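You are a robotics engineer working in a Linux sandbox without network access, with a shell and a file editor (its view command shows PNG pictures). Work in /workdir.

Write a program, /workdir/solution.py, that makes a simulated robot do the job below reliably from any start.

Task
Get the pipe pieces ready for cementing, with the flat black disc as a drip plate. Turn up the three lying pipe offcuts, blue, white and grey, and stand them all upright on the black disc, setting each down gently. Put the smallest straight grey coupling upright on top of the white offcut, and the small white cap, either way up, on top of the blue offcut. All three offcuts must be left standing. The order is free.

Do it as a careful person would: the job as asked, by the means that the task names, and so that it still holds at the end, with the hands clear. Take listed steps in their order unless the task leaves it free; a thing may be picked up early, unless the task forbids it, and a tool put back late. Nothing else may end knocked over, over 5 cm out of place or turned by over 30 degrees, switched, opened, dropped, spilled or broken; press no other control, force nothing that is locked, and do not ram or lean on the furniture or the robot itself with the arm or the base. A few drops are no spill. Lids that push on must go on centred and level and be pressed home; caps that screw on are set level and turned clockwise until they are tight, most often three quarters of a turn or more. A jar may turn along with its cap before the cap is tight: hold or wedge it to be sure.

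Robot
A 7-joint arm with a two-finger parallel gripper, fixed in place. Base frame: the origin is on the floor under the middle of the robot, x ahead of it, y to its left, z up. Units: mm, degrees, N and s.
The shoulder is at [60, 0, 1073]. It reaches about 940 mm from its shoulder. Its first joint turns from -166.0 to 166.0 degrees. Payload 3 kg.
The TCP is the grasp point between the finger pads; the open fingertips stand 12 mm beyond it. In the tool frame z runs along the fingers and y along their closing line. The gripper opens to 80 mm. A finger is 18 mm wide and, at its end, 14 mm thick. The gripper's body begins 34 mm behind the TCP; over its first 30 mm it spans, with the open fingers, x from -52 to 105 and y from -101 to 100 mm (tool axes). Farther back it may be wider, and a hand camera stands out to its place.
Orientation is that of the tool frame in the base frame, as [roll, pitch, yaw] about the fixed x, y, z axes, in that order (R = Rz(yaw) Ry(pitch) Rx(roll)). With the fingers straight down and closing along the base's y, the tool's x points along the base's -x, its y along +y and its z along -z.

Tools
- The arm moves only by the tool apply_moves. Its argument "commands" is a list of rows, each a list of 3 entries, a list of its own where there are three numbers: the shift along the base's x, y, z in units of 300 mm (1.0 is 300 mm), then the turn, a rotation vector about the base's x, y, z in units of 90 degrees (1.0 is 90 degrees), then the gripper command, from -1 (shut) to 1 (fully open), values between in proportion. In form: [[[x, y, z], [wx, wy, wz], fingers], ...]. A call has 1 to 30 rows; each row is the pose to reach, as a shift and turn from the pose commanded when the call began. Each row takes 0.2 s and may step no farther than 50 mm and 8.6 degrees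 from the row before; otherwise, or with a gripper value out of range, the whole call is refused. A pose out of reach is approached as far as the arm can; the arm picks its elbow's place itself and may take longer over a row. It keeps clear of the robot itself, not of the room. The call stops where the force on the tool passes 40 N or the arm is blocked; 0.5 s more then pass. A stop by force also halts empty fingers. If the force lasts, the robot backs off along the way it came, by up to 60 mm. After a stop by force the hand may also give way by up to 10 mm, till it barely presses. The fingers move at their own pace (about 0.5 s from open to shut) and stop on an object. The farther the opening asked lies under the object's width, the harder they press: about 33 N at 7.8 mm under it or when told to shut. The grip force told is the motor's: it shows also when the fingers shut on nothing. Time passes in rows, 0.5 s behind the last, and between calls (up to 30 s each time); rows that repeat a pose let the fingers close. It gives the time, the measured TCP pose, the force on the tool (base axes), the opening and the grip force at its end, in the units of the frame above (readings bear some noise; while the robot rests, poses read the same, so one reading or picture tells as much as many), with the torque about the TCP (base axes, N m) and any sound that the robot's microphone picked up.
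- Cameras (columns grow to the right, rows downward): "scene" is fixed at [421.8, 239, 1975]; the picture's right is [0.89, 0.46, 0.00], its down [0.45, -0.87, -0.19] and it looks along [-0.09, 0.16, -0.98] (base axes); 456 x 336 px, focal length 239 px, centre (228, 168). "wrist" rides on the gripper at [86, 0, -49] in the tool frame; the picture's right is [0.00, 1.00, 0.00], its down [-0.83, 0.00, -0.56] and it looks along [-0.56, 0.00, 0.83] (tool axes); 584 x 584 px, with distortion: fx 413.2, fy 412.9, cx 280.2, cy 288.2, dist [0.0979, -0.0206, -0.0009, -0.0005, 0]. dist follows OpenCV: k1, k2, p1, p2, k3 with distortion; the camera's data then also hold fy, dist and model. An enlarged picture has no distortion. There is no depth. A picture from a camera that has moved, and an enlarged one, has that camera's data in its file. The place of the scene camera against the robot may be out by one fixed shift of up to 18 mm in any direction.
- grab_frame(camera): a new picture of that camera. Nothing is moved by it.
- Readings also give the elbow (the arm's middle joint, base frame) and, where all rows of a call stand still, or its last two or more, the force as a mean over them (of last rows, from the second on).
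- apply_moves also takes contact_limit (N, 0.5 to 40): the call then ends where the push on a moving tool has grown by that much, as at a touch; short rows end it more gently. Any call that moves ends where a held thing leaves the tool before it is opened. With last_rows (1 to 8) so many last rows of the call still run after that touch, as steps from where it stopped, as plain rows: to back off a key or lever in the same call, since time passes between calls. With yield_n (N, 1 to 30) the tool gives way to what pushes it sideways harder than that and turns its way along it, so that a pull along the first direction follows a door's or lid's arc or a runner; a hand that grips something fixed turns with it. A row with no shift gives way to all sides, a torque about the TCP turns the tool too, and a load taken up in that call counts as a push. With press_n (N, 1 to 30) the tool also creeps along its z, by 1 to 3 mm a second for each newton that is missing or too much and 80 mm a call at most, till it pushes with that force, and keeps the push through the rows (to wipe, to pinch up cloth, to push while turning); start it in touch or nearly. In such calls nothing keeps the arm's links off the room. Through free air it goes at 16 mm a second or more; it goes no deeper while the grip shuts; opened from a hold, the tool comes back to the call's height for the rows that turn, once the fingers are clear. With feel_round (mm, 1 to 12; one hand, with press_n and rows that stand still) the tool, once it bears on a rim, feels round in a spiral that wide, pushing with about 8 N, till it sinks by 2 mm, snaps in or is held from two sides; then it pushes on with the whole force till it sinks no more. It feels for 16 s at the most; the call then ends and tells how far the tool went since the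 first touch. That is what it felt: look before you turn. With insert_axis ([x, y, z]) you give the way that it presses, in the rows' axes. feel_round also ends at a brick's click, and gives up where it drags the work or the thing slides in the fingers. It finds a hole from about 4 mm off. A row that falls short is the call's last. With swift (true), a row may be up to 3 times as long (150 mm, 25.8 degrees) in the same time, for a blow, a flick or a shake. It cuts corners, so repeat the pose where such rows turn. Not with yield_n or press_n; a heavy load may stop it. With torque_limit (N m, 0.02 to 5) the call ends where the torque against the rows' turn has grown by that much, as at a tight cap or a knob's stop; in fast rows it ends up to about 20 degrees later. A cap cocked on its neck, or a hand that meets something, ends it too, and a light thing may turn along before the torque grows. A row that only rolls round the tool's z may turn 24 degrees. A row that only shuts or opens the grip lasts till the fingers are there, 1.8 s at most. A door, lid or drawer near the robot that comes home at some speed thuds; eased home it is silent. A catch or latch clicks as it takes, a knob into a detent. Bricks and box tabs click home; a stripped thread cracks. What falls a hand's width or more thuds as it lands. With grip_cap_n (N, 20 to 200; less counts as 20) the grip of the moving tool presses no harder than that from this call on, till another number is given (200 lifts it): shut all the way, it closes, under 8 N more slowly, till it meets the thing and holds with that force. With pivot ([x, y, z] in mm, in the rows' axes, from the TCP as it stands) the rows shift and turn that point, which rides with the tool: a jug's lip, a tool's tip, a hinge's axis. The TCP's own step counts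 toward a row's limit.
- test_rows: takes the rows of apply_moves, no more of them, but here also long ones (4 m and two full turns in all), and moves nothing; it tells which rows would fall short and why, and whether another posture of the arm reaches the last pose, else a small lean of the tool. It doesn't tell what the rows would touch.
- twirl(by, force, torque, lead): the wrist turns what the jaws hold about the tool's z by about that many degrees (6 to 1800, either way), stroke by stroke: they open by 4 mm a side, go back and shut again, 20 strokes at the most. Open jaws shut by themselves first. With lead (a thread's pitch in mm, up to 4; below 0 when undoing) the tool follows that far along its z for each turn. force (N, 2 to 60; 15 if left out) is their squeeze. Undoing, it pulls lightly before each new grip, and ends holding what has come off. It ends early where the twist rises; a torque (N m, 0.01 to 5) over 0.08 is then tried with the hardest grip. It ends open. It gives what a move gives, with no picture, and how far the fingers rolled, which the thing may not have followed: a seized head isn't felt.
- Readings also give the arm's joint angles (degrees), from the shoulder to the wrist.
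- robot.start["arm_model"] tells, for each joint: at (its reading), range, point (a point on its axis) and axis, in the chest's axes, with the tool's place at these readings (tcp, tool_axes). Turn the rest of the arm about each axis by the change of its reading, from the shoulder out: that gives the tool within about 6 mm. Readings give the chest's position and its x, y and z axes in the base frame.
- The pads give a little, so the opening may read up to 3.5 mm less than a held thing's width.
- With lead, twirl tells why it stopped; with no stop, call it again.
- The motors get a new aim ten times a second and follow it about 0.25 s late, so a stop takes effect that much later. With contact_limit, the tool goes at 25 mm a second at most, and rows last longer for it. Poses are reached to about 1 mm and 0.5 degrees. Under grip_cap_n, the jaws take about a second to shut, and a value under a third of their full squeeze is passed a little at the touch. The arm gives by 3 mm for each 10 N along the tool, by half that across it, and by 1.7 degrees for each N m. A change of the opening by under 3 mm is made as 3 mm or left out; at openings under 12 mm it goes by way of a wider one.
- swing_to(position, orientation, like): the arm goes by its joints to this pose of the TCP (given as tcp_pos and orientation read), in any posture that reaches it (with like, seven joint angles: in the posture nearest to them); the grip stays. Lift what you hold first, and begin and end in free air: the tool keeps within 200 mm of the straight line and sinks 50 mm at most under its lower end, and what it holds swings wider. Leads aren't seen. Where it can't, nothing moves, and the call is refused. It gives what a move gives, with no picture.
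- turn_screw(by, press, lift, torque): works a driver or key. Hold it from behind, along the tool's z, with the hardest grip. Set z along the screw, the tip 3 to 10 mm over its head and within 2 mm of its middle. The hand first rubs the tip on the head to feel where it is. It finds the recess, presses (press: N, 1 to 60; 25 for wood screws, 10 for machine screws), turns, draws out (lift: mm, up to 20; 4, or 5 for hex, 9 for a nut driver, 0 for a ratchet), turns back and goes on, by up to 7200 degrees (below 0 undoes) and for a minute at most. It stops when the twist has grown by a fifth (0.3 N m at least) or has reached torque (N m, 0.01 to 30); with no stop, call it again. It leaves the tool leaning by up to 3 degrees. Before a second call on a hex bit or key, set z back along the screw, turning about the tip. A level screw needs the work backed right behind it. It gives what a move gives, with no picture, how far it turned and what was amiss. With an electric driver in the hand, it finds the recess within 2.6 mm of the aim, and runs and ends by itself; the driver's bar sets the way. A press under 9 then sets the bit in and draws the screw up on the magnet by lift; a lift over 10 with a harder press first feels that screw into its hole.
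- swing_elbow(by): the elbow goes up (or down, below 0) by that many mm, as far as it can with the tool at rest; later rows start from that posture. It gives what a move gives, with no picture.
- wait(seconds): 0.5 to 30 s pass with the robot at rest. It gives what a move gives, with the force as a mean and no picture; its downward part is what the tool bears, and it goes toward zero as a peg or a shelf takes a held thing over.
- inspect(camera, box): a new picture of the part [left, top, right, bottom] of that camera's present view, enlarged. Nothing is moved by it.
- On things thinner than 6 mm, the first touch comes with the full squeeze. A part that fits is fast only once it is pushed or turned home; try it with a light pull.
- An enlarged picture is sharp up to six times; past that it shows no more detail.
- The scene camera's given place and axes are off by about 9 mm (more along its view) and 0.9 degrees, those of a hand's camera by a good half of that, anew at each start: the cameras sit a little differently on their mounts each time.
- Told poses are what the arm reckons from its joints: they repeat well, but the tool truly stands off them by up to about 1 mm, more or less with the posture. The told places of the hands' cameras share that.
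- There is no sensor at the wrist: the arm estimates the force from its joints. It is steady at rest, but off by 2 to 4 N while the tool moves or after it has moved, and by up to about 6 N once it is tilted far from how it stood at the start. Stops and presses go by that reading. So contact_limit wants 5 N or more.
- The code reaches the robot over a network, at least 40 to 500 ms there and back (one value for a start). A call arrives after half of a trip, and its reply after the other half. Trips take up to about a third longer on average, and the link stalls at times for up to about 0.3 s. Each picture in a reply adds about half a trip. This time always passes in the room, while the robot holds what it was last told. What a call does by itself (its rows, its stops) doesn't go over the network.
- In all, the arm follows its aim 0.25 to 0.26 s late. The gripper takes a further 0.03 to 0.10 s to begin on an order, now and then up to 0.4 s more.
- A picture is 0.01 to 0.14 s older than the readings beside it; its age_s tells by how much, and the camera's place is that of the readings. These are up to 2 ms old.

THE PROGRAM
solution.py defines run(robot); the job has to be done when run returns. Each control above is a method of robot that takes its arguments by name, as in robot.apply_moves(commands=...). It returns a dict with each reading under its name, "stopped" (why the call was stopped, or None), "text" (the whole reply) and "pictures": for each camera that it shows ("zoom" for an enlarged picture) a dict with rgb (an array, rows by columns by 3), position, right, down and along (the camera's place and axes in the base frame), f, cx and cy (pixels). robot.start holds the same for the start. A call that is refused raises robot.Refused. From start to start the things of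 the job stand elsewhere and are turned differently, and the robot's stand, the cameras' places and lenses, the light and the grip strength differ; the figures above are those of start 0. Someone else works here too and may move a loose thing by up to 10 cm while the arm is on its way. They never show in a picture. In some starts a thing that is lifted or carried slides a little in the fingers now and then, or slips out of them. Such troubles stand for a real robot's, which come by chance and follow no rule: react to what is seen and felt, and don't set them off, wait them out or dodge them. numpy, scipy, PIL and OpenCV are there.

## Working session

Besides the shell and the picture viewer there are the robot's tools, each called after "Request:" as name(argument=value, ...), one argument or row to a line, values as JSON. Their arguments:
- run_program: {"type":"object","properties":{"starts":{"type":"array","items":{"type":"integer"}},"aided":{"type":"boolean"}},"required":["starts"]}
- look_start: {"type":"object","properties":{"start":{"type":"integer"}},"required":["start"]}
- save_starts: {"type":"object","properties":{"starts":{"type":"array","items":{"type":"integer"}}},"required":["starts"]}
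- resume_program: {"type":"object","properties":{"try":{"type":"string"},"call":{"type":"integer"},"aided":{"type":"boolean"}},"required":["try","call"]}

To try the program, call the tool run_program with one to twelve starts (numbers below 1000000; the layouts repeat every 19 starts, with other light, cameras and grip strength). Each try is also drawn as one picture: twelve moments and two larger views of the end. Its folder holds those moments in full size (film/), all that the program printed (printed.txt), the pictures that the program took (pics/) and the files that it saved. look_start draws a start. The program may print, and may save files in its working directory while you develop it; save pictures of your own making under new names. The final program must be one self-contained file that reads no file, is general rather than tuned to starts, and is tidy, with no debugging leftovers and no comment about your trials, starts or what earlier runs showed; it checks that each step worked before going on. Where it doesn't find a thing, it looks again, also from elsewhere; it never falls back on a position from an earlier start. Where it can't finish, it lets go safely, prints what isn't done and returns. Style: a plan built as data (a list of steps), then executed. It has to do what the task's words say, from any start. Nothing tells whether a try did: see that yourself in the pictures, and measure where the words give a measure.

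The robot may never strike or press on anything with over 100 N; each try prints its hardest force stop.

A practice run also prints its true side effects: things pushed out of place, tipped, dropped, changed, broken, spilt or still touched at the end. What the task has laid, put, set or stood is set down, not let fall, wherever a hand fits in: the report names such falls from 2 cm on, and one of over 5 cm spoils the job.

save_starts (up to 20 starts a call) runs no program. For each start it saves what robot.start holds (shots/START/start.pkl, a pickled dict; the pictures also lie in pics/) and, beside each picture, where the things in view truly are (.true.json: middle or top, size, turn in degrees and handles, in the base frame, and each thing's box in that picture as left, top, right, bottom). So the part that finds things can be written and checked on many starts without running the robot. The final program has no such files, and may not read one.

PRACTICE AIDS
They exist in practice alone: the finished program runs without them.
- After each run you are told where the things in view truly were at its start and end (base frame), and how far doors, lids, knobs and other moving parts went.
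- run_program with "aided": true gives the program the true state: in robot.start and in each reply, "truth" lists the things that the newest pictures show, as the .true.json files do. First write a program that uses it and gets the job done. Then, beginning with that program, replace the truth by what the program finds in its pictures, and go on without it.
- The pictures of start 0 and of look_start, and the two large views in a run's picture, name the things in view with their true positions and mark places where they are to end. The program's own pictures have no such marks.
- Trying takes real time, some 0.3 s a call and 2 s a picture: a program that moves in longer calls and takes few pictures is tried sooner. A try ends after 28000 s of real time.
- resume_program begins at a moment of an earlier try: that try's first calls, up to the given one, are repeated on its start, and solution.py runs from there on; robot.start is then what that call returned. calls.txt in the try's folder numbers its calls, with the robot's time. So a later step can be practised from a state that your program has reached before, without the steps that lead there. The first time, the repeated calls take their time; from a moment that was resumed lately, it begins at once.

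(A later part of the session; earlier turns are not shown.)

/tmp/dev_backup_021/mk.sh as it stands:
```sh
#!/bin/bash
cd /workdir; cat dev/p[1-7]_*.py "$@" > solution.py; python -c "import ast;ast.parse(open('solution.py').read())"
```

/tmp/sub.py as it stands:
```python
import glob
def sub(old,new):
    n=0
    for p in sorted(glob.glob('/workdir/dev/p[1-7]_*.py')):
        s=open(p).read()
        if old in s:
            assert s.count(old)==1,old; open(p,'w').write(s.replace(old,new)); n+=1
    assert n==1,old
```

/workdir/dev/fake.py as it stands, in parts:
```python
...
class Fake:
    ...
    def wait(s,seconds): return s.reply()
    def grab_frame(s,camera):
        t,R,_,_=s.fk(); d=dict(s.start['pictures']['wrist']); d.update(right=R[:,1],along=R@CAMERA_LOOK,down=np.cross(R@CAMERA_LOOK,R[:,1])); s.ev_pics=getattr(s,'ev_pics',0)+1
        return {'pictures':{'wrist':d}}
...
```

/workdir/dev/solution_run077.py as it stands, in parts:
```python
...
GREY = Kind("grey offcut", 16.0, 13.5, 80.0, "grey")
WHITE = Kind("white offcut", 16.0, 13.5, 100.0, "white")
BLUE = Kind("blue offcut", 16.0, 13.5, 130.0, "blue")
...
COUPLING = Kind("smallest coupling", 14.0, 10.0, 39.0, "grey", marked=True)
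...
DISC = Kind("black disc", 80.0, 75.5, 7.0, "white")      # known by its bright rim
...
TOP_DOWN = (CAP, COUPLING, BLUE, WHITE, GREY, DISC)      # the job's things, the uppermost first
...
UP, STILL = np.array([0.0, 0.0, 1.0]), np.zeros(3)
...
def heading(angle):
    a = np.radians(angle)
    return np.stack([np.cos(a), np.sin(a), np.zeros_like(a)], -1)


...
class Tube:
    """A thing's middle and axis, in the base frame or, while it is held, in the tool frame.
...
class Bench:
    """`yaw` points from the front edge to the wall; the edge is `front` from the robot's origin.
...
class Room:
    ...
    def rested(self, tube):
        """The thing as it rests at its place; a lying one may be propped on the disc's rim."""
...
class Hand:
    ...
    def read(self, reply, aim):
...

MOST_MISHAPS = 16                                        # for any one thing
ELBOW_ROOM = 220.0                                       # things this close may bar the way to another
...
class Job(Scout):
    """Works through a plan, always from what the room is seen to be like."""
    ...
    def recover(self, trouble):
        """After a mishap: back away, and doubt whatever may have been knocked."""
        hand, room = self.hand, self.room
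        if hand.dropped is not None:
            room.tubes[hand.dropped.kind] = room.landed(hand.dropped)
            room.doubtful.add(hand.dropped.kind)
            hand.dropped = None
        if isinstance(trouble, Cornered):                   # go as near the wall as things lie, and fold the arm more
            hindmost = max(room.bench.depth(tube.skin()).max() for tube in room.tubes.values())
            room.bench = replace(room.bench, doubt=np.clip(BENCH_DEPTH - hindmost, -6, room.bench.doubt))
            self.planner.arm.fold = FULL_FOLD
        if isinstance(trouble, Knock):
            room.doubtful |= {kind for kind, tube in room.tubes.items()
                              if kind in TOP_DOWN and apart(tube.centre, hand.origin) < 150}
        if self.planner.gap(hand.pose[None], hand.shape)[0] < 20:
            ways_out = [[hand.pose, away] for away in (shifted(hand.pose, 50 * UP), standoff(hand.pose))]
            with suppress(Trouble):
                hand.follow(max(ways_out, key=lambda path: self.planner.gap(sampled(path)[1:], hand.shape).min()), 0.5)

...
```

View /tmp/sh.png

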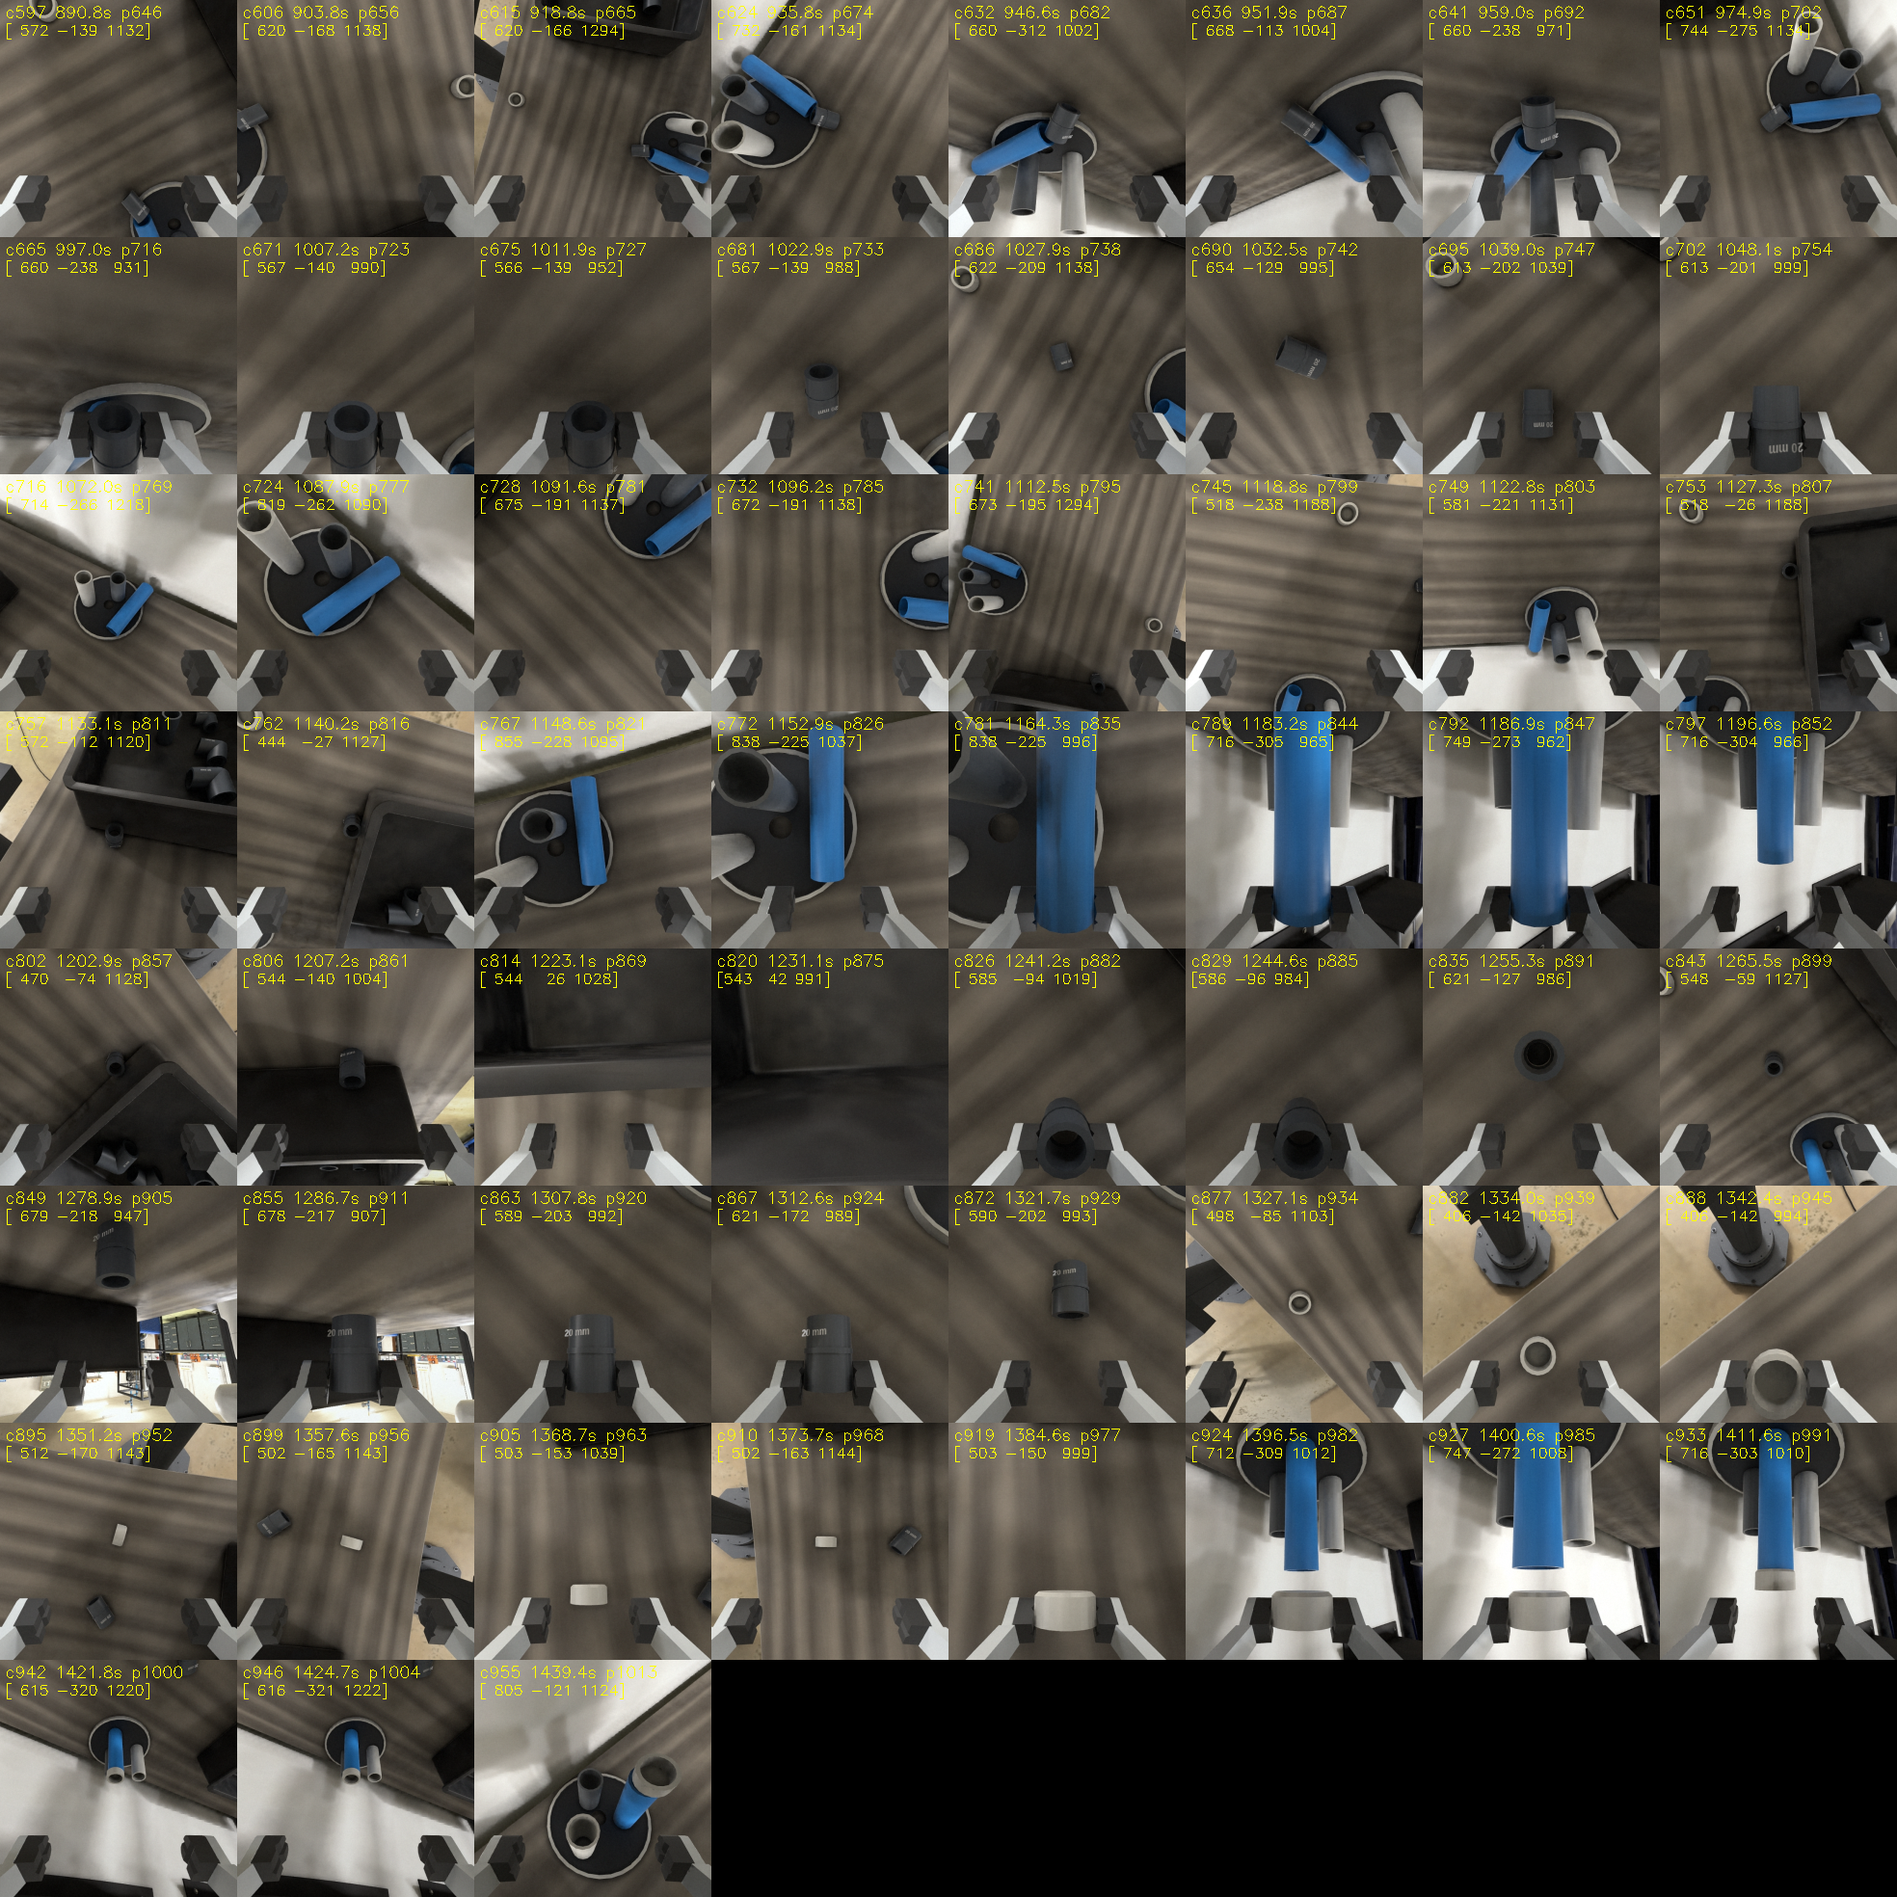

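```bash
cd /workdir && cat dev/p4_vision.py; grep -n "weight" dev/p1_base.py; sed -n 1,175p dev/p1_base.py
```

```text
# --------------------------------------------------------------------------- fitting models to edges

NEAR_END, FAR_END = slice(-30), slice(-30, -20)          # among the pieces of an outline


@dataclass(frozen=True)
class Fit:
    """How well edges bear a tube out (0 to 1), overall and at its weaker end, and its share in view.

    `proof` grows with the length of outline that is borne out, and so compares fits of unlike shares.
    """
    tube: Tube
    support: float
    ends: float
    share: float
    proof: float = 0.0

    def shows(self, share):
        """Whether so much of the outline is in view; of a wide ring, less will do."""
        return self.share * max(1.0, self.tube.kind.radius / 36) > share

    @property
    def good(self):
        """Enough for a thing that was expected here."""
        return self.support > 0.42 and self.shows(0.35) and (self.tube.upright or self.ends > 0.33)

    @property
    def clear(self):
        """Enough for a thing that might be anywhere."""
        return self.good and self.support > 0.53 and self.shows(0.6)


def outline(kind, centres, axes, eye, closed=False):
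    """Pieces of the edges that tubes show to the eye: their middles, and the way along each."""
    radius, half = 0.988 * kind.radius, kind.length / 2
    near, far, inner = half, kind.chamfer - half, kind.bore
    if closed:                                           # from afar, a chamfer's two edges look like one
        near, far = half - kind.chamfer, -half
        inner = kind.radius - kind.chamfer if np.linalg.norm(eye - centres.mean(0)) < 130 else 0.0
    along = ((eye - centres) * axes).sum(-1, keepdims=True)
    axes, along = axes * np.where(along < 0, -1, 1), np.abs(along)
    across = eye - centres - along * axes + 1e-3
    limb = np.arccos(np.minimum(radius / np.linalg.norm(across, axis=-1, keepdims=True), 1))
    count = 24 if kind.radius < 50 else 72
    circle, spread = np.linspace(-np.pi, np.pi, count, endpoint=False), np.linspace(-0.9, 0.9, 10)
    end_shows, step = along > half, 2 * np.pi / count
    parts = [  # height, radius, angle from the eye's side, length round the tube and length along it
        (near, radius, circle, radius * step * (end_shows | (np.abs(circle) < limb)), 0.0),
        (half, 0.988 * inner, circle, inner * step * end_shows, 0.0),
        (far, radius, limb * spread, radius * limb / 5, 0.0),
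        (half * spread, radius, limb, 0.0, half / 5 * (limb > 0)),
        (half * spread, radius, -limb, 0.0, half / 5 * (limb > 0)),
    ]
    parts = [np.broadcast_arrays(*part, limb)[:5] for part in parts]
    height, out, angle, round_it, along_it = np.concatenate(parts, axis=-1)[..., None]
    axes, front = axes[:, None], unit(across)[:, None]
    side, cos, sin = np.cross(axes, front), np.cos(angle), np.sin(angle)
    return (centres[:, None] + height * axes + out * (cos * front + sin * side),
            round_it * (cos * side - sin * front) + along_it * axes)


def edge_support(picture, points, ways, blur, view):
    """For each piece: how clear an edge runs along it, its weight, and whether it is in view."""
    pixels = picture.project(points)
    run = picture.project(points + 0.1 * ways) - pixels
    length = np.linalg.norm(run, axis=-1)
    right, down = (run / (length[..., None] + 1e-9)).transpose(2, 0, 1)[..., None]
    slopes = sample(slope_image(picture, blur), pixels)
    crossing = np.linalg.norm(slopes[..., :2] * down - slopes[..., 2:] * right, axis=-1)
    running = np.linalg.norm(slopes[..., :2] * right + slopes[..., 2:] * down, axis=-1)
    return crossing / (crossing + 2 * running + 0.12), np.sqrt(length), sample(view, pixels)


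def evidence(support, weight, seen, counted=1.0):
    """Mean support of the counted pieces; a hidden one gets as much as a chance edge would."""
    weight = weight * counted
    return (weight * (seen * support + (1 - seen) * 0.25)).sum(1) / (weight.sum(1) + 1e-9)


def best_fit(judge, count):
    """The `count` numbers in -1..1 that judge(tries, blur) rates highest, bred from the best of many."""
    random = np.random.default_rng(0)
    tries = random.uniform(-1, 1, (150 * count ** 2, count))
    tries[::4] *= 0.25
    for blur in (3.0, 3.0, 2.0, 2.0, 1.4, 1.4, 1.0, 1.0, 1.0):
        best = tries[np.argsort(-judge(tries, blur))[:24]]
        a, b, c = best[random.integers(24, size=(3, 60 * count))]
        tries = np.clip(np.vstack([best, a + random.uniform(0.2, 1.0, (len(a), 1)) * (b - c)]), -1, 1)
    return best[:1]


def fit_outline(picture, guess, moves, view, doubt, closed):
    """Fit a tube's outline to the edges. Each move is a largest (shift, turn), and costs `doubt` in full."""
    moves = np.array([np.r_[shift, turn] for shift, turn in moves])

    def moved(amounts):
        change = amounts @ moves
        return guess.centre + change[:, :3], Rotation.from_rotvec(change[:, 3:], degrees=True).apply(guess.axis)

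    def pieces(amounts, blur):
        return edge_support(picture, *outline(guess.kind, *moved(amounts), picture.origin, closed), blur, view)

    counted = pieces(np.zeros((1, len(moves))), 1.0)[2]
    best = best_fit(lambda tries, blur: evidence(*pieces(tries, blur), counted) - doubt * np.abs(tries).sum(1),
                    len(moves))
    (centre,), (axis,) = moved(best)
    (support,), (weight,), (seen,) = pieces(best, 1.0)
    share = weight * seen / (weight.sum() + 1e-9)
    ends = [support[end] @ share[end] / share[end].sum() for end in (NEAR_END, FAR_END) if share[end].sum() > 0.05]
    return Fit(replace(guess, centre=centre, axis=axis), support @ share / max(share.sum(), 1e-3),
               min(ends, default=0.0), share.sum(), (seen * weight) @ (support - 0.3))


def end_is_closed(picture, tube, view):
    """Whether the brightness runs on over the bore's edge, at the end that the tube turns to the camera."""
    end = min((tube.top, tube.foot), key=lambda point: np.linalg.norm(point - picture.origin))
    pixels = picture.project(end + (tube.kind.bore + np.array([0.5, -3.0]))[:, None, None] * tube.normals(10))
    rim, inside = sample(picture.tones[..., 0], pixels)[:, sample(view, pixels).min(0) > 0.99]
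    return len(rim) > 8 and np.median(np.abs(rim - inside)) < 0.11


def fit_tube(picture, guess, moves, view, doubt=0.0):
    """Fit a tube by the look of an open end or, if that is what it shows, of its closed one."""
    if guess.kind.chamfer:
        fit = fit_outline(picture, guess, moves, view, doubt, closed=True)
        if end_is_closed(picture, fit.tube, view):
            return fit
    return fit_outline(picture, guess, moves, view, doubt, closed=False)


def refit(picture, tube, reach, view):
    """Fit a tube that rests within `reach` of where it was."""
    moves = [(reach * heading(0.0), STILL), (reach * heading(90.0), STILL)]
    return fit_tube(picture, tube, moves + [(STILL, 8 * UP)] * (not tube.upright), view)


def has_its_colour(picture, tube, view, bench_warmth):
    """Whether the face that the tube turns to the camera has the colour of its kind."""
    if tube.kind == DISC:
        return True
    toward = unit(picture.origin - tube.top)
    if tube.upright and toward[2] > 0.5:
        points = tube.top + (tube.kind.radius + tube.kind.bore) / 2 * heading(np.arange(0.0, 360, 15))
    else:
        points = np.linspace(tube.foot, tube.top, 12)[1:-1] + 0.9 * tube.kind.radius * toward
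    pixels = picture.project(points)
    pixels = pixels[sample(view, pixels) > 0.5]
    if len(pixels) < 3:
        return False
    brightness, warmth = np.median(sample(picture.tones, pixels), axis=0) - (4.8, bench_warmth - 0.3)
    paleness = brightness + 1.5 * warmth
    return {"blue": warmth < -1.2, "white": paleness > -0.15,
            "grey": -1.2 < warmth < 0.17 and paleness < 0.2}[tube.kind.colour]


def fit_load(picture, held):
    """Fit the held thing; that it has slid or swung round the pads is believed only on clear signs."""
    origin, axes, _ = picture.hand
    tube, closing, view = held.in_base(origin, axes), axes[:, 1], picture.open_view
    stride = min(12.0, 0.22 * tube.kind.length)

    def fit_near(shift, slide, aside, turn, doubt):
        swing = (np.radians(turn) * np.cross(closing, tube.centre + shift - origin), turn * closing)
        moves = [(way, STILL) for way in (slide * tube.axis, aside * np.cross(closing, tube.axis), 2 * closing)]
        return fit_tube(picture, replace(tube, centre=tube.centre + shift), moves + [swing], view, doubt)

    def merit(fit):
        swing = np.degrees(np.linalg.norm(np.cross(fit.tube.axis, tube.axis)))
        return fit.proof - (0 if fit is firm else 5 + swing / 6)

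    firm = fit_near(STILL, 2, 2, 1, 0.02)
    loose = [fit_near(1.5 * stride * way, stride, 6, 20, 0.01) for way in (STILL, tube.axis, -tube.axis)]
    loose += [fit_near(1.7 * stride * way, stride / 2, 5, 6, 0.01) for way in (axes[:, 2], -UP)]
    fit = max([firm] + loose, key=merit)
    return replace(fit, tube=fit.tube.in_tool(origin, axes))


def print_side(picture, tube, view):
    """1 if a coupling's bright print shows on the half that its axis points to, -1 if on the other, else 0."""
    normals, heights = tube.normals(2)[:, None], np.arange(-18.0, 18.1, 0.5)
    wall = tube.centre + tube.kind.radius * normals + heights[:, None] * tube.axis
    pixels = picture.project(wall)
    brightness = sample(smooth(picture.tones[..., 0], 0.8), pixels)
    marks = cv2.morphologyEx(brightness, cv2.MORPH_TOPHAT, np.ones((1, 17), np.uint8))     # glare runs lengthwise
    in_view = sample(view, pixels) * ((unit(picture.origin - wall) * normals).sum(-1) > 0.4)
    sides = np.sign(heights) * (np.abs(np.abs(heights) - PRINT_HEIGHT) <= 3)
    amount = (np.clip(marks / 0.15 - 0.6, 0, 1) * in_view * sides).sum()
    return int(np.sign(amount)) if abs(amount) > 45 else 0


def solve_mount(sightings, height):
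    """From (picture, middle in camera axes) pairs: the camera's mounting error, the middle, and the misfit."""
    def errors(x):
        rows = [x[:3] / 8, x[3:6] / 0.5, (x[8:] - height) / 2]
        for picture, seen in sightings:
            picture.correct(x[:6])
            ray, off = unit(seen), (x[6:] - picture.origin) @ picture.axes - seen
            rows += [np.cross(ray, off) / 0.3, [ray @ off / (0.006 * seen[2])]]
        return np.concatenate(rows)

    picture, seen = sightings[0]
    fit = least_squares(errors, np.r_[np.zeros(6), picture.origin + picture.axes @ seen])
    return fit.x[:6], fit.x[6:], np.abs(errors(fit.x)).max()


# --------------------------------------------------------------------------- searching the bench

def edge_map(views, area, step):
    """Edges seen on a level grid, as complex numbers whose angle is twice the edge's direction."""
    total, count = 0.0, 0.0
    for picture, view in views:
        pixels = picture.project(area)
        down, across = np.gradient(smooth(sample(picture.tones, pixels), 1.0), axis=(0, 1))
        way, seen = across - 1j * down, sample(view, pixels)
        total = total + seen * (way ** 2).sum(-1) / ((np.abs(way) ** 2).sum(-1) + 0.002 * step)
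        count = count + seen
    return total / np.maximum(count, 1)


def circle_line(radius):
    points = radius * np.exp(2j * np.pi * np.arange(0, 1, 0.1 / radius))
    return points, 1j * points / radius


def polygon_line(corners):
    points = np.concatenate([np.linspace(a, b, int(abs(b - a)), endpoint=False)
                             for a, b in zip(corners, np.roll(corners, -1))])
    ways = np.roll(points, -1) - points
    return points, ways / np.abs(ways)


def box_line(half):
    return polygon_line(np.array([1, -1, -1, 1]) * half[0] + 1j * np.array([1, 1, -1, -1]) * half[1])


def match_lines(views, room, height, lines, turns, step, count):
    """The `count` best (place, direction) matches of level lines at this height over the ground."""
    bench = room.bench
    area = bench.point(np.arange(-20.0, BENCH_DEPTH, step)[:, None], np.arange(-850.0, 850, step))
    coarse = area[::8, ::8] + height * UP
    seen = np.flatnonzero(np.any([picture.shows(picture.project(coarse)) for picture, _ in views], axis=(0, 1)))
    if len(seen) < 2:
        return []
    area = area[:, 8 * seen[0]:8 * seen[-1]]
    area[..., 2] = room.ground(area) + height
    edges = edge_map(views, area, step)
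    points, ways = map(np.concatenate, zip(*lines))
    size, (best, best_turn) = int(np.abs(points).max() / step) + 2, np.zeros((2, *edges.shape))
    for angle, turn in zip(turns, np.exp(1j * np.radians(turns))):
        cells = np.round(size * (1 + 1j) - points * turn / step)
        kernel = np.zeros((2 * size + 1, 2 * size + 1), np.complex64)
        np.add.at(kernel, (cells.real.astype(int), cells.imag.astype(int)), np.conj(ways * turn) ** 2 / len(ways))
        score = fftconvolve(edges, kernel, mode="same").real
        best, best_turn = np.maximum(best, score), np.where(score > best, angle, best_turn)
    peaks = np.argwhere((best == maximum_filter(best, int(24 / step))) & (best > 0.15))
    peaks = peaks[np.argsort(-best[tuple(peaks.T)])[:count]]
    return [(area[i, j], bench.yaw + best_turn[i, j]) for i, j in peaks]


def search(picture, kind, room, view):
    """Fits of the thing wherever the picture hints at it, standing or lying."""
    views, guesses = [(picture, view)], []
    rings = [circle_line(kind.radius), circle_line(kind.bore)]
    for lines in [rings] + [rings[:1]] * bool(kind.chamfer):
        for top, _ in match_lines(views, room, kind.length, lines, [0.0], 1.2, 3):
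            guesses.append(Tube(kind, top - UP * kind.length / 2, UP))
    if kind != DISC:
        box = [box_line((kind.length / 2, kind.radius))]
        for centre, turn in match_lines(views, room, FLAT * kind.radius, box, np.arange(0.0, 180, 6), 2.5, 3):
            guesses.append(room.rested(Tube(kind, centre, heading(turn))))
    return [refit(picture, guess, 5 if guess.upright else 10, view) for guess in guesses]


def candidates(pictures, kinds, room, hiding=()):
    """Fits of these things in the right colours and clear of the `hiding` tubes, the best first."""
    fits = []
    for picture in pictures:
        view = picture.view_past(hiding)
        fits += [fit for kind in kinds for fit in search(picture, kind, room, view)
                 if fit.good and room.on_bench(fit.tube.centre)
                 and not any(fit.tube.overlaps(tube) for tube in hiding)
                 and has_its_colour(picture, fit.tube, view, room.warmth)]
    return sorted(fits, key=lambda fit: -fit.support)


def assign(fits):
    """One tube of each kind, no two in one place."""
    found = {}
    for fit in fits:
        if fit.clear and not any(fit.tube.overlaps(tube) for tube in found.values()):
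            found.setdefault(fit.tube.kind, fit.tube)
    return found


def find_elbows(pictures, room):
    """The arms of the elbows that lie in the tray."""
    arms = []
    for kind in ELBOW_ARMS:
        side, far = kind.radius, kind.length - kind.radius
        shape = polygon_line(np.array([far - side * 1j, far + side * 1j, side + side * 1j, side + far * 1j,
                                       -side + far * 1j, -side, -0.7 * (side + side * 1j), -side * 1j]))
        known = arms + [tube for tube in room.tubes.values() if tube.upright]
        views = [(picture, picture.view_past(known)) for picture in pictures
                 if picture.shows(picture.project(room.tray.centre[None]))[0]]
        matches = match_lines(views, room, FLAT * side, [shape], np.arange(0.0, 360, 6), 2.5, 6) if views else []
        for bend, turn in [match for match in matches if room.tray.beyond(match[0], TRAY_INSIDE) < -side][:1]:
            arms += [Tube(kind, bend + (far - side) / 2 * way, way) for way in heading(turn + np.array([0.0, 90.0]))]
    return arms


def find_tray(pictures, room):
    """The tray by the two edges of its rim, or None."""
    lines = [box_line(TRAY_INSIDE), box_line(TRAY_OUTSIDE)]
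    views = [(picture, picture.open_view) for picture in pictures]
    points, ways = (np.concatenate(part)[::12] for part in zip(*lines))
    for centre, yaw in match_lines(views, Room(room.bench), TRAY_RIM, lines, np.arange(0.0, 180, 2.5), 3.0, 1):
        def judge(tries, blur):
            ahead, left = (heading(yaw + 3 * tries[:, 2] + turn)[:, None] for turn in (0, 90))
            places, runs = (part.real[:, None] * ahead + part.imag[:, None] * left for part in (points, ways))
            places = places + (centre + tries * (8, 8, 0))[:, None]
            return sum(evidence(*edge_support(picture, places, runs, 1.5 * blur, view)) for picture, view in views)

        best = best_fit(judge, 3)
        return Tray(centre + best[0] * (8, 8, 0) - TRAY_RIM * UP, yaw + 3 * best[0, 2])


84:    weight = 1
89:    weight = 4
"""Stand three pipe offcuts on the black disc, then put a coupling and a cap on two of them.

Units are mm and degrees in the robot's base frame. A hand pose is (x, y, z, azimuth, tilt, roll).
At tilt 0 the fingers point down; a positive tilt swings them toward the azimuth, which brings the
hand camera underneath. The roll is the slope of the fingers' closing line, and mostly 0.
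"""
import itertools
from collections import Counter
from contextlib import contextmanager, suppress
from dataclasses import dataclass, replace
from functools import cached_property, lru_cache, partial

import cv2
import numpy as np
from scipy.ndimage import maximum_filter
from scipy.optimize import least_squares
from scipy.signal import fftconvolve
from scipy.spatial.transform import Rotation


# --------------------------------------------------------------------------- the things and the plan

@dataclass(frozen=True)
class Kind:
    """A sort of tube by its outer and inner radius; print may mark its upper end."""
    name: str
    radius: float
    bore: float
    length: float
    colour: str
    marked: bool = False
    chamfer: float = 0.0                                 # round the closed end, if it has one

    @property
    def short(self):
        return self.length < 3 * self.radius


GREY = Kind("grey offcut", 16.0, 13.5, 80.0, "grey")
WHITE = Kind("white offcut", 16.0, 13.5, 100.0, "white")
BLUE = Kind("blue offcut", 16.0, 13.5, 130.0, "blue")
CAP = Kind("white cap", 17.0, 13.5, 16.0, "white", chamfer=2.0)
COUPLING = Kind("smallest coupling", 14.0, 10.0, 39.0, "grey", marked=True)
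MIDDLE_COUPLING = Kind("middle coupling", 16.5, 12.5, 46.0, "grey")
LARGE_COUPLING = Kind("large coupling", 20.0, 16.0, 56.0, "grey")
DISC = Kind("black disc", 80.0, 75.5, 7.0, "white")      # known by its bright rim
KINDS = (DISC, BLUE, WHITE, GREY, CAP, LARGE_COUPLING, MIDDLE_COUPLING, COUPLING)
ELBOW_ARMS = (Kind("large elbow", 20.0, 16.0, 68.0, "grey"), Kind("middle elbow", 16.5, 12.5, 56.0, "grey"),
              Kind("small elbow", 14.0, 10.0, 48.0, "grey"))
PRINT_HEIGHT = 10.0                                      # of the coupling's size mark, over its middle
TOP_DOWN = (CAP, COUPLING, BLUE, WHITE, GREY, DISC)      # the job's things, the uppermost first


@dataclass(frozen=True)
class Step:
    """Stand `thing` upright on `base`; `spot` is (away from the robot, leftward) from its middle."""
    thing: Kind
    base: Kind
    spot: tuple = (0.0, 0.0)


# Far before near and short before tall, so that the hand never reaches across what stands.
PLAN = [
    Step(GREY, DISC, (30.0, 0.0)),
    Step(WHITE, DISC, (-24.0, 40.0)),
    Step(BLUE, DISC, (-24.0, -40.0)),
    Step(COUPLING, WHITE),
    Step(CAP, BLUE),
]

BENCH_HEIGHT, BENCH_DEPTH = 860.0, 550.0
SHELF_FRONT, LOW_SHELF, HIGH_SHELF = 420.0, 305.0, 333.0    # from the bench's front edge and top
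TRAY_INSIDE, TRAY_OUTSIDE = np.array([146.0, 196.0]), np.array([158.0, 208.0])    # the outside is its lip's
TRAY_FLOOR, TRAY_WALL, TRAY_LIP, TRAY_RIM = 4.0, 4.0, 96.0, 110.0
CAMERA_PLACE = np.array([86.0, 0.0, -49.0])              # in the tool frame
CAMERA_LOOK = np.array([-0.563, 0.0, 0.826])
FULL_OPENING = 80.0
FLAT = 0.95                                              # a lying tube's middle over its radius
UP, STILL = np.array([0.0, 0.0, 1.0]), np.zeros(3)


class Trouble(Exception):
    """A part of a step did not work; the step can be tried anew."""
    weight = 1


class Missing(Trouble):
    """A thing does not show anywhere on the bench."""
    weight = 4


class Knock(Trouble):
    """Something was met or has fallen, so things near the hand may have been disturbed."""


class Cornered(Trouble):
    """No grip fits a thing, and it could not be got into the open."""


class Unreachable(Trouble):
    """No clear way was found, and nothing has been moved."""


# --------------------------------------------------------------------------- geometry

def unit(v):
    return v / np.maximum(np.linalg.norm(v, axis=-1, keepdims=True), 1e-9)


def heading(angle):
    a = np.radians(angle)
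    return np.stack([np.cos(a), np.sin(a), np.zeros_like(a)], -1)


def bearing(v):
    return np.degrees(np.arctan2(v[..., 1], v[..., 0]))


def nearest_turn(angle, to, period=360.0):
    return angle + period * np.round((to - angle) / period)


def apart(a, b):
    """Level distance between two points."""
    return float(np.hypot(a[0] - b[0], a[1] - b[1]))


def posed(place, azimuth, tilt, roll=0.0):
    return np.stack(np.broadcast_arrays(*np.transpose(place), azimuth, tilt, roll), -1)


def tool_axes(poses):
    """Rotation matrices of hand poses."""
    ahead, tilt, roll = heading(poses[..., 3]), np.radians(poses[..., 4:5]), np.radians(poses[..., 5:6])
    up = np.cos(roll) * UP - np.sin(roll) * np.cross(UP, ahead)
    x = -np.cos(tilt) * ahead - np.sin(tilt) * up
    z = np.sin(tilt) * ahead - np.cos(tilt) * up
    return np.stack([x, np.cross(z, x), z], -1)


def shifted(pose, by):
    return pose + np.concatenate([by, np.zeros_like(by)], -1)


def outside_corner(a, b):
    """Signed distance from a corner, given the signed distances from its two faces."""
    return np.hypot(np.maximum(a, 0), np.maximum(b, 0)) + np.minimum(np.maximum(a, b), 0)


@dataclass(frozen=True)
class Tube:
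    """A thing's middle and axis, in the base frame or, while it is held, in the tool frame.

    `way` is 1 if the axis points to the end that belongs on top, -1 if it points away from it, and
    0 if that is not known or makes no odds.
    """
    kind: Kind
    centre: np.ndarray
    axis: np.ndarray
    way: int = 0

    @property
    def upright(self):
        return abs(self.axis[2]) > 0.9

    @property
    def unread(self):
        """Whether it has a right way up that is not known."""
        return self.kind.marked and self.way == 0

    @property
    def top(self):
        return self.centre + self.axis * self.kind.length / 2

    @property
```

```bash
cd /workdir && cat dev/res4.py; cat dev/mk.sh; sed -n 405,421p runs/080_start572/calls.txt; cat runs/080_start572/pics/462_wrist.json | head -c 700; sed -n 175,355p dev/p1_base.py
```

```text
# dev only: resume in mid-job with an empty hand (needs spy.py, aided). BENCH0 and STANDING are set per try.
_rb=Job.rough_bench
Job.rough_bench=lambda s,*p: _rb(s,*p) if p else BENCH0
_survey2=Job.survey
def survey(s):
    _survey2(s); room=s.room
    for k,c in STANDING: room.tubes[k]=Tube(k,np.array(c,float),UP)
    if COUPLING in room.tubes: room.tubes[COUPLING]=replace(room.tubes[COUPLING],way=0)
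    room.span=min(room.span[0],-450),room.span[1]
Job.survey=survey
_run4=run
def run(robot):
    robot.start=dict(robot.wait(seconds=0.5),arm_model=robot.start['arm_model'],**{k:robot.start[k] for k in ('chest axes','chest position')})
    robot.start['pictures']={c:robot.grab_frame(camera=c)['pictures'][c] for c in ('scene','wrist')}
    _run4(robot)
#!/bin/bash
cd /workdir; cat dev/p[1-7]_*.py "$@" > solution.py; mkdir -p /tmp/imp; cd /tmp/imp; python -c "import runpy;runpy.run_path('/workdir/solution.py')['run']" && echo built
405 621.6 s apply_moves
406 624.2 s apply_moves
407 625.4 s apply_moves
408 626.8 s apply_moves
409 627.9 s wait
410 628.0 s grab_frame
411 629.3 s test_rows
412 631.1 s apply_moves
413 634.6 s apply_moves
414 636.5 s apply_moves
415 637.0 s test_rows
416 639.0 s apply_moves
417 640.4 s apply_moves
418 641.5 s wait
419 641.5 s grab_frame
420 642.7 s test_rows
421 644.0 s apply_moves
{"position": [572.6, -139.3, 1131.4], "right": [0.5222, 0.8529, 0.0032], "down": [0.8334, -0.5111, 0.2102], "along": [0.1809, -0.1071, -0.9776], "f": 413.2, "cx": 280.2, "cy": 288.2, "fy": 412.9, "dist": [0.0979, -0.0206, -0.0009, -0.0005, 0], "model": "radial", "age_s": 0.091}    @property
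    def foot(self):
        return self.centre - self.axis * self.kind.length / 2

    def in_tool(self, origin, axes):
        return replace(self, centre=(self.centre - origin) @ axes, axis=self.axis @ axes)

    def in_base(self, origin, axes):
        return replace(self, centre=origin + axes @ self.centre, axis=axes @ self.axis)

    def normals(self, step):
        """Directions across the axis, `step` degrees apart."""
        side = unit(np.cross(self.axis, np.eye(3)[np.abs(self.axis).argmin()]))
        return heading(np.arange(0.0, 360, step))[:, :2] @ [side, np.cross(side, self.axis)]

    def skin(self, margin=0.0):
        """Points all over the outer wall."""
        spine = np.linspace(self.foot, self.top, int(self.kind.length / 15) + 2)
        return (spine[:, None] + (self.kind.radius + margin) * self.normals(30)).reshape(-1, 3)

    def overlaps(self, other):
        return DISC not in (self.kind, other.kind) and self.distance(other.skin(-6.0)).min() < 0

    def distance(self, points):
        offset = points - self.centre
        along = offset @ self.axis
        across = np.sqrt(np.maximum((offset ** 2).sum(-1) - along ** 2, 0))
        return outside_corner(across - self.kind.radius, np.abs(along) - self.kind.length / 2)


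def standing(kind, foot):
    return Tube(kind, foot + UP * kind.length / 2, UP)


@dataclass(frozen=True)
class Bench:
    """`yaw` points from the front edge to the wall; the edge is `front` from the robot's origin.

    The shelf over the bench is the low one from `low_from` leftward, behind the tray.
    """
    yaw: float
    front: float
    top: float = BENCH_HEIGHT
    doubt: float = 0.0
    low_from: float = -np.inf

    def point(self, depth, along, height=0.0):
        depth, along = np.broadcast_arrays(depth, along)
        return ((self.front + depth)[..., None] * heading(self.yaw)
                + along[..., None] * heading(self.yaw + 90) + (self.top + height) * UP)

    def depth(self, points):
        return points @ heading(self.yaw) - self.front

    def along(self, points):
        return points @ heading(self.yaw + 90)

    def distance(self, points):
        """Distance from the wall and the shelf over the bench."""
        depth, height = self.depth(points) + self.doubt, points[..., 2] - self.top
        underside = np.clip(LOW_SHELF + (self.low_from - self.along(points)) / 3, LOW_SHELF, HIGH_SHELF)
        return np.minimum(BENCH_DEPTH - depth, outside_corner(SHELF_FRONT - depth, underside - height))


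@dataclass(frozen=True)
class Tray:
    """`centre` lies on the bench top; `yaw` runs along the short sides."""
    centre: np.ndarray
    yaw: float
    doubt: float = 0.0

    def beyond(self, points, half):
        offset = points - self.centre
        return outside_corner(np.abs(offset @ heading(self.yaw)) - half[0],
                              np.abs(offset @ heading(self.yaw + 90)) - half[1])

    def holds(self, points):
        return self.beyond(points, TRAY_INSIDE) < 0

    def walls_between(self, a, b):
        """Points on each wall that has these two places on different sides."""
        for side in range(4):
            out, along = heading(self.yaw + 90 * side), heading(self.yaw + 90 * side + 90)
            inner, outer, half = TRAY_INSIDE[side % 2], TRAY_OUTSIDE[side % 2], TRAY_OUTSIDE[1 - side % 2]
            if ((a - self.centre) @ out > inner) != ((b - self.centre) @ out > inner):
                grid = itertools.product((inner, outer), np.linspace(-half, half, 15), np.linspace(0, TRAY_RIM, 4))
                yield self.centre + np.array(list(grid)) @ [out, along, UP]

    def distance(self, points):
        height, inside = points[..., 2] - self.centre[2], self.beyond(points, TRAY_INSIDE)
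        walls = outside_corner(np.maximum(-inside, inside - TRAY_WALL), height - TRAY_RIM)
        lip = outside_corner(np.maximum(-inside, self.beyond(points, TRAY_OUTSIDE)),
                             np.maximum(TRAY_LIP - height, height - TRAY_RIM))
        return np.min([walls, lip, outside_corner(inside, height - TRAY_FLOOR)], axis=0) - self.doubt


class Room:
    """What has been seen so far."""

    def __init__(self, bench):
        self.bench = bench
        self.tray = None
        self.tubes = {}
        self.doubtful = set()           # things that may not be where `tubes` has them
        self.elbows = []                # as two tubes each
        self.span = (0.0, 0.0)          # the stretch along the bench on which things were seen
        self.warmth = 0.0               # the bench top's colour in this light

    def ground(self, points):
        """Height of the surface that a thing at these places would rest on."""
        z = np.full(points.shape[:-1], self.bench.top)
        if self.tray is not None:
            z = z + TRAY_FLOOR * self.tray.holds(points)
        if DISC in self.tubes:
            off = np.linalg.norm((points - self.tubes[DISC].centre)[..., :2], axis=-1)
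            z = z + DISC.length * (off < DISC.radius)
        return z

    def rested(self, tube):
        """The thing as it rests at its place; a lying one may be propped on the disc's rim."""
        if tube.upright:
            return tube
        level, along = heading(bearing(tube.axis)), np.linspace(-1, 1, 21) * (tube.kind.length / 2 - 4)
        slopes = np.array(sorted(np.arange(-20, 21) / 100, key=abs))
        heights = (self.ground(tube.centre + np.outer(along, level)) - np.outer(slopes, along)).max(1)
        return replace(tube, centre=np.r_[tube.centre[:2], heights.min() + FLAT * tube.kind.radius],
                       axis=unit(level + slopes[heights.argmin()] * UP))

    def on_bench(self, point):
        """Whether a place is over the bench, which ends just to the left of the tray."""
        return (0 < self.bench.depth(point) < BENCH_DEPTH - 8
                and self.bench.along(point - self.tray.centre) < TRAY_OUTSIDE[1] + 25)

    def distances(self, points):
        """The points' distances from the bench top, then from each other solid thing."""
        solids = [solid for solid in (self.bench, self.tray, *self.tubes.values(), *self.elbows) if solid is not None]
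        return np.array([points[..., 2] - self.bench.top] + [solid.distance(points) for solid in solids])

    def crowding(self, centre):
        """The share of the space round this place that is taken up or walled off; more under the shelf."""
        around = centre + np.arange(25, 130, 15)[:, None, None] * (heading(np.arange(0.0, 360, 6)) + 0.3 * UP)
        barred = (self.tray.holds(around) != self.tray.holds(centre)) | (self.distances(around).min(0) < 5)
        return barred.mean() + max(self.bench.depth(centre) - SHELF_FRONT + 150, 0) / 1000

    def stands_on(self, kind, base):
        if kind not in self.tubes or base not in self.tubes:
            return False
        upper, lower = self.tubes[kind], self.tubes[base]
        leeway = base.bore - kind.radius if base == DISC else 6.0
        return (upper.upright and lower.upright and abs(upper.foot[2] - lower.top[2]) < 4
                and apart(upper.foot, lower.top) < leeway)

    def borne_by(self, base):
        return [kind for kind in TOP_DOWN if self.stands_on(kind, base)]

    def landed(self, tube):
        """Where a thing that has left the fingers most likely is."""
        ground = np.r_[tube.centre[:2], self.ground(tube.centre)]
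        tops = [other.top for kind, other in self.tubes.items()
                if kind != DISC and other.upright and apart(other.top, tube.foot) < 10]
        for foot in tops + [ground]:
            if tube.upright and abs(tube.foot[2] - foot[2]) < 30:
                return replace(standing(tube.kind, foot), way=tube.way)
        return self.rested(Tube(tube.kind, ground, heading(bearing(tube.axis))))

    @contextmanager
    def without(self, *kinds):
        """The room as it will be once these things are lifted."""
        kept = self.tubes
        self.tubes = {kind: tube for kind, tube in kept.items() if kind not in kinds}
        try:
            yield
        finally:
            self.tubes = kept

    def note(self, tube):
        """Take a sighting as certain; it also bears out the offcut that the thing stands on."""
        self.tubes[tube.kind] = tube
        self.doubtful -= {tube.kind} | {base for base in self.tubes if base != DISC and self.stands_on(tube.kind, base)}
```

```bash
cd /workdir && mkdir -p dev/old12 && cp dev/p[1-7]_*.py dev/old12/ && python - <<'E'
exec(open('/tmp/sub.py').read())
sub('''MOST_MISHAPS = 16                                        # for any one thing''','''MOST_MISHAPS = 30                                        # for any one thing''')
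sub('''    """A thing does not show anywhere on the bench."""
    weight = 4''','''    """A thing does not show anywhere on the bench."""
    weight = 6''')
sub('''        if isinstance(trouble, Knock):
            room.doubtful |= {kind for kind, tube in room.tubes.items()
''','''        if isinstance(trouble, Missing):                    # it may lie where another thing is thought to stand
            room.doubtful |= room.tubes.keys() & TOP_DOWN
        if isinstance(trouble, Knock):
            room.doubtful |= {kind for kind, tube in room.tubes.items()
''')
E
cat dev/spy.py | head -60
cat > /tmp/h572.py <<'E'

BENCH0=Bench(0.0,400.0,doubt=60.0)
STANDING=[(GREY,(873,-186,907)),(WHITE,(830,-135,917)),(BLUE,(813,-214,932))]
_rb=Job.rough_bench
Job.rough_bench=lambda s,*p: _rb(s,*p) if p else BENCH0
_survey2=Job.survey
def survey(s):
    _survey2(s); room=s.room
    print('survey saw',{k.name:np.round(t.centre).tolist() for k,t in room.tubes.items()})
    for k,c in STANDING: room.tubes[k]=Tube(k,np.array(c,float),UP)
    room.tubes.setdefault(DISC,Tube(DISC,np.array([844.,-178,863.5]),UP))
    room.tubes[COUPLING]=room.rested(Tube(COUPLING,np.array([620.,-168,873]),heading(30.0)))
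    room.doubtful.add(COUPLING); s.mishaps[COUPLING]=4
    room.span=min(room.span[0],-450),room.span[1]
Job.survey=survey
_run4=run
def run(robot):
    robot.start=dict(robot.wait(seconds=0.5),arm_model=robot.start['arm_model'],**{k:robot.start[k] for k in ('chest axes','chest position')})
    robot.start['pictures']={c:robot.grab_frame(camera=c)['pictures'][c] for c in ('scene','wrist')}
    _run4(robot)
E
dev/mk.sh && diff solution.py dev/solution_run077.py; cp solution.py dev/solution_run082.py; dev/mk.sh /tmp/h572.py
```

```text
# ---- development hook: logs only, the job never sees the truth
import pickle, time, traceback
_NAMES={(32,100):WHITE,(32,80):GREY,(32,130):BLUE,(34,16):CAP,(28,39):COUPLING,(33,46):MIDDLE_COUPLING,(40,56):LARGE_COUPLING,(150,6):DISC}
LIMIT=1800
CALLS=open('moves.txt','w',buffering=1)
def say(*a): print(*a,file=CALLS)
def pk(t): return (t.kind.name,t.centre,t.axis)
class Spy:
    def __init__(s,robot): s.r=robot; s.start=robot.start; s.Refused=robot.Refused; s.truth={}; s.note(robot.start); s.log=[]; s.tag=[]; s.t=0
    def note(s,r):
        for t in r.get('truth',[]):
            k='size' in t and _NAMES.get((int(t['size'][0]),int(t['size'][2])))
            if k:
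                o=s.truth.get(k.name); h=getattr(s,'__dict__').get('job') and s.job.hand.held
                if o and np.linalg.norm(np.array(o['centre'])-t['centre'])>4 and not (h and h.kind==k): say('  TRUTH moved',k.name,o['centre'],'->',t['centre'],t['tilt'])
                s.truth[k.name]=t
            if t['name']=='parts tray':
                o=s.truth.get('tray')
                if o and np.linalg.norm(np.array(o['centre'])-t['centre'])>4: say('  TRUTH moved tray',o['centre'],'->',t['centre'])
                s.truth['tray']=t
    def __getattr__(s,n):
        def f(**k):
            if s.t>LIMIT: raise RuntimeError('practice time limit')
            r=getattr(s.r,n)(**k)
            if n=='test_rows':
                if 'would fall short' in r: say('   TEST',r['text'][:300].replace('\n',' '))
                return r
            s.note(r)
            if n=='grab_frame':
                j=s.job; say(f'  PIC {len(s.log)}','/'.join(s.tag))
                s.log.append(dict(data=r['pictures']['wrist'],last=s.last,truth=dict(s.truth),held=j.hand.held and pk(j.hand.held),tag='/'.join(s.tag),mount=j.hand.mount,
                                  room=dict(tubes=[pk(t) for t in j.room.tubes.values()],doubtful=[k.name for k in j.room.doubtful],bench=j.room.bench.__dict__,tray=j.room.tray and j.room.tray.__dict__,warmth=j.room.warmth),sights=[]))
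            else:
                s.last={a:r[a] for a in ('tcp_pos','orientation','grip_width','joint angles')}; s.t=r['time_s']
                if n!='wait': say('    ',r['time_s'],len(k['commands']) if 'commands' in k else n,r['tcp_pos'],r['orientation'],r['force'],r['grip_width'],np.round(r['joint angles']).astype(int).tolist(),r['stopped'] or '',[(a,r[a]) for a in r if a not in ('stopped','text','time_s','tcp_pos','orientation','force','ft_torque','grip_width','grip_force','joint angles','elbow',"joints allow a turn about the tool's z of",'chest position','chest axes','truth','pictures','mean force')] or '')
            return r
        return f
def _tagged(name):
    inner=getattr(Job,name)
    def f(s,*a,**k):
        spy=s.hand.robot; label=name+''.join(' '+x.name for x in a if isinstance(x,Kind))+''.join(' '+x.thing.name for x in a if isinstance(x,Step))
        spy.tag.append(label); say('>',spy.t,'/'.join(spy.tag))
        try:
            r=inner(s,*a,**k)
            if name in ('choose_grip','choose_askew_grip'): say('  GRIP',r and (r[0],r[1][0].round()))
            if name in ('read_way_up','find') and a[0]==COUPLING: say('  WAY',s.room.tubes[COUPLING].way,s.room.tubes[COUPLING].axis.round(2),{x:spy.truth.get(COUPLING.name,{}).get(x) for x in ('tilt','yaw')})
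            if name=='choose_blocker': say('  BLOCKER',r and r.name)
            if name=='choose_rake': say('  RAKE',r[0][0].round(),r[1].round(),r[2:])
            if name=='calibrate': say('  MOUNT',s.hand.mount.round(2))
            if name=='survey': say('  ROOM',s.room.bench,s.room.tray,{k.name:t.centre.round(1).tolist() for k,t in s.room.tubes.items()},len(s.room.elbows),s.room.span,s.room.warmth)
            return r
        except Trouble as e:
            say('  TROUBLE',e); raise
        finally: spy.tag.pop()
    setattr(Job,name,f)
for _n in ('survey','calibrate','find','choose_grip','choose_blocker','let_go','read_way_up','rake','choose_rake','pick','set_down','put_aside','recover'): _tagged(_n)
_refit,_fit_load,_solve,_sight,_colour=refit,fit_load,solve_mount,Job.sight,has_its_colour
LAST={}
built
89c89
<     weight = 6
---
>     weight = 4
1513c1513
< MOST_MISHAPS = 30                                        # for any one thing
---
> MOST_MISHAPS = 16                                        # for any one thing
1919,1920d1918
<         if isinstance(trouble, Missing):                    # it may lie where another thing is thought to stand
<             room.doubtful |= room.tubes.keys() & TOP_DOWN
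built
```

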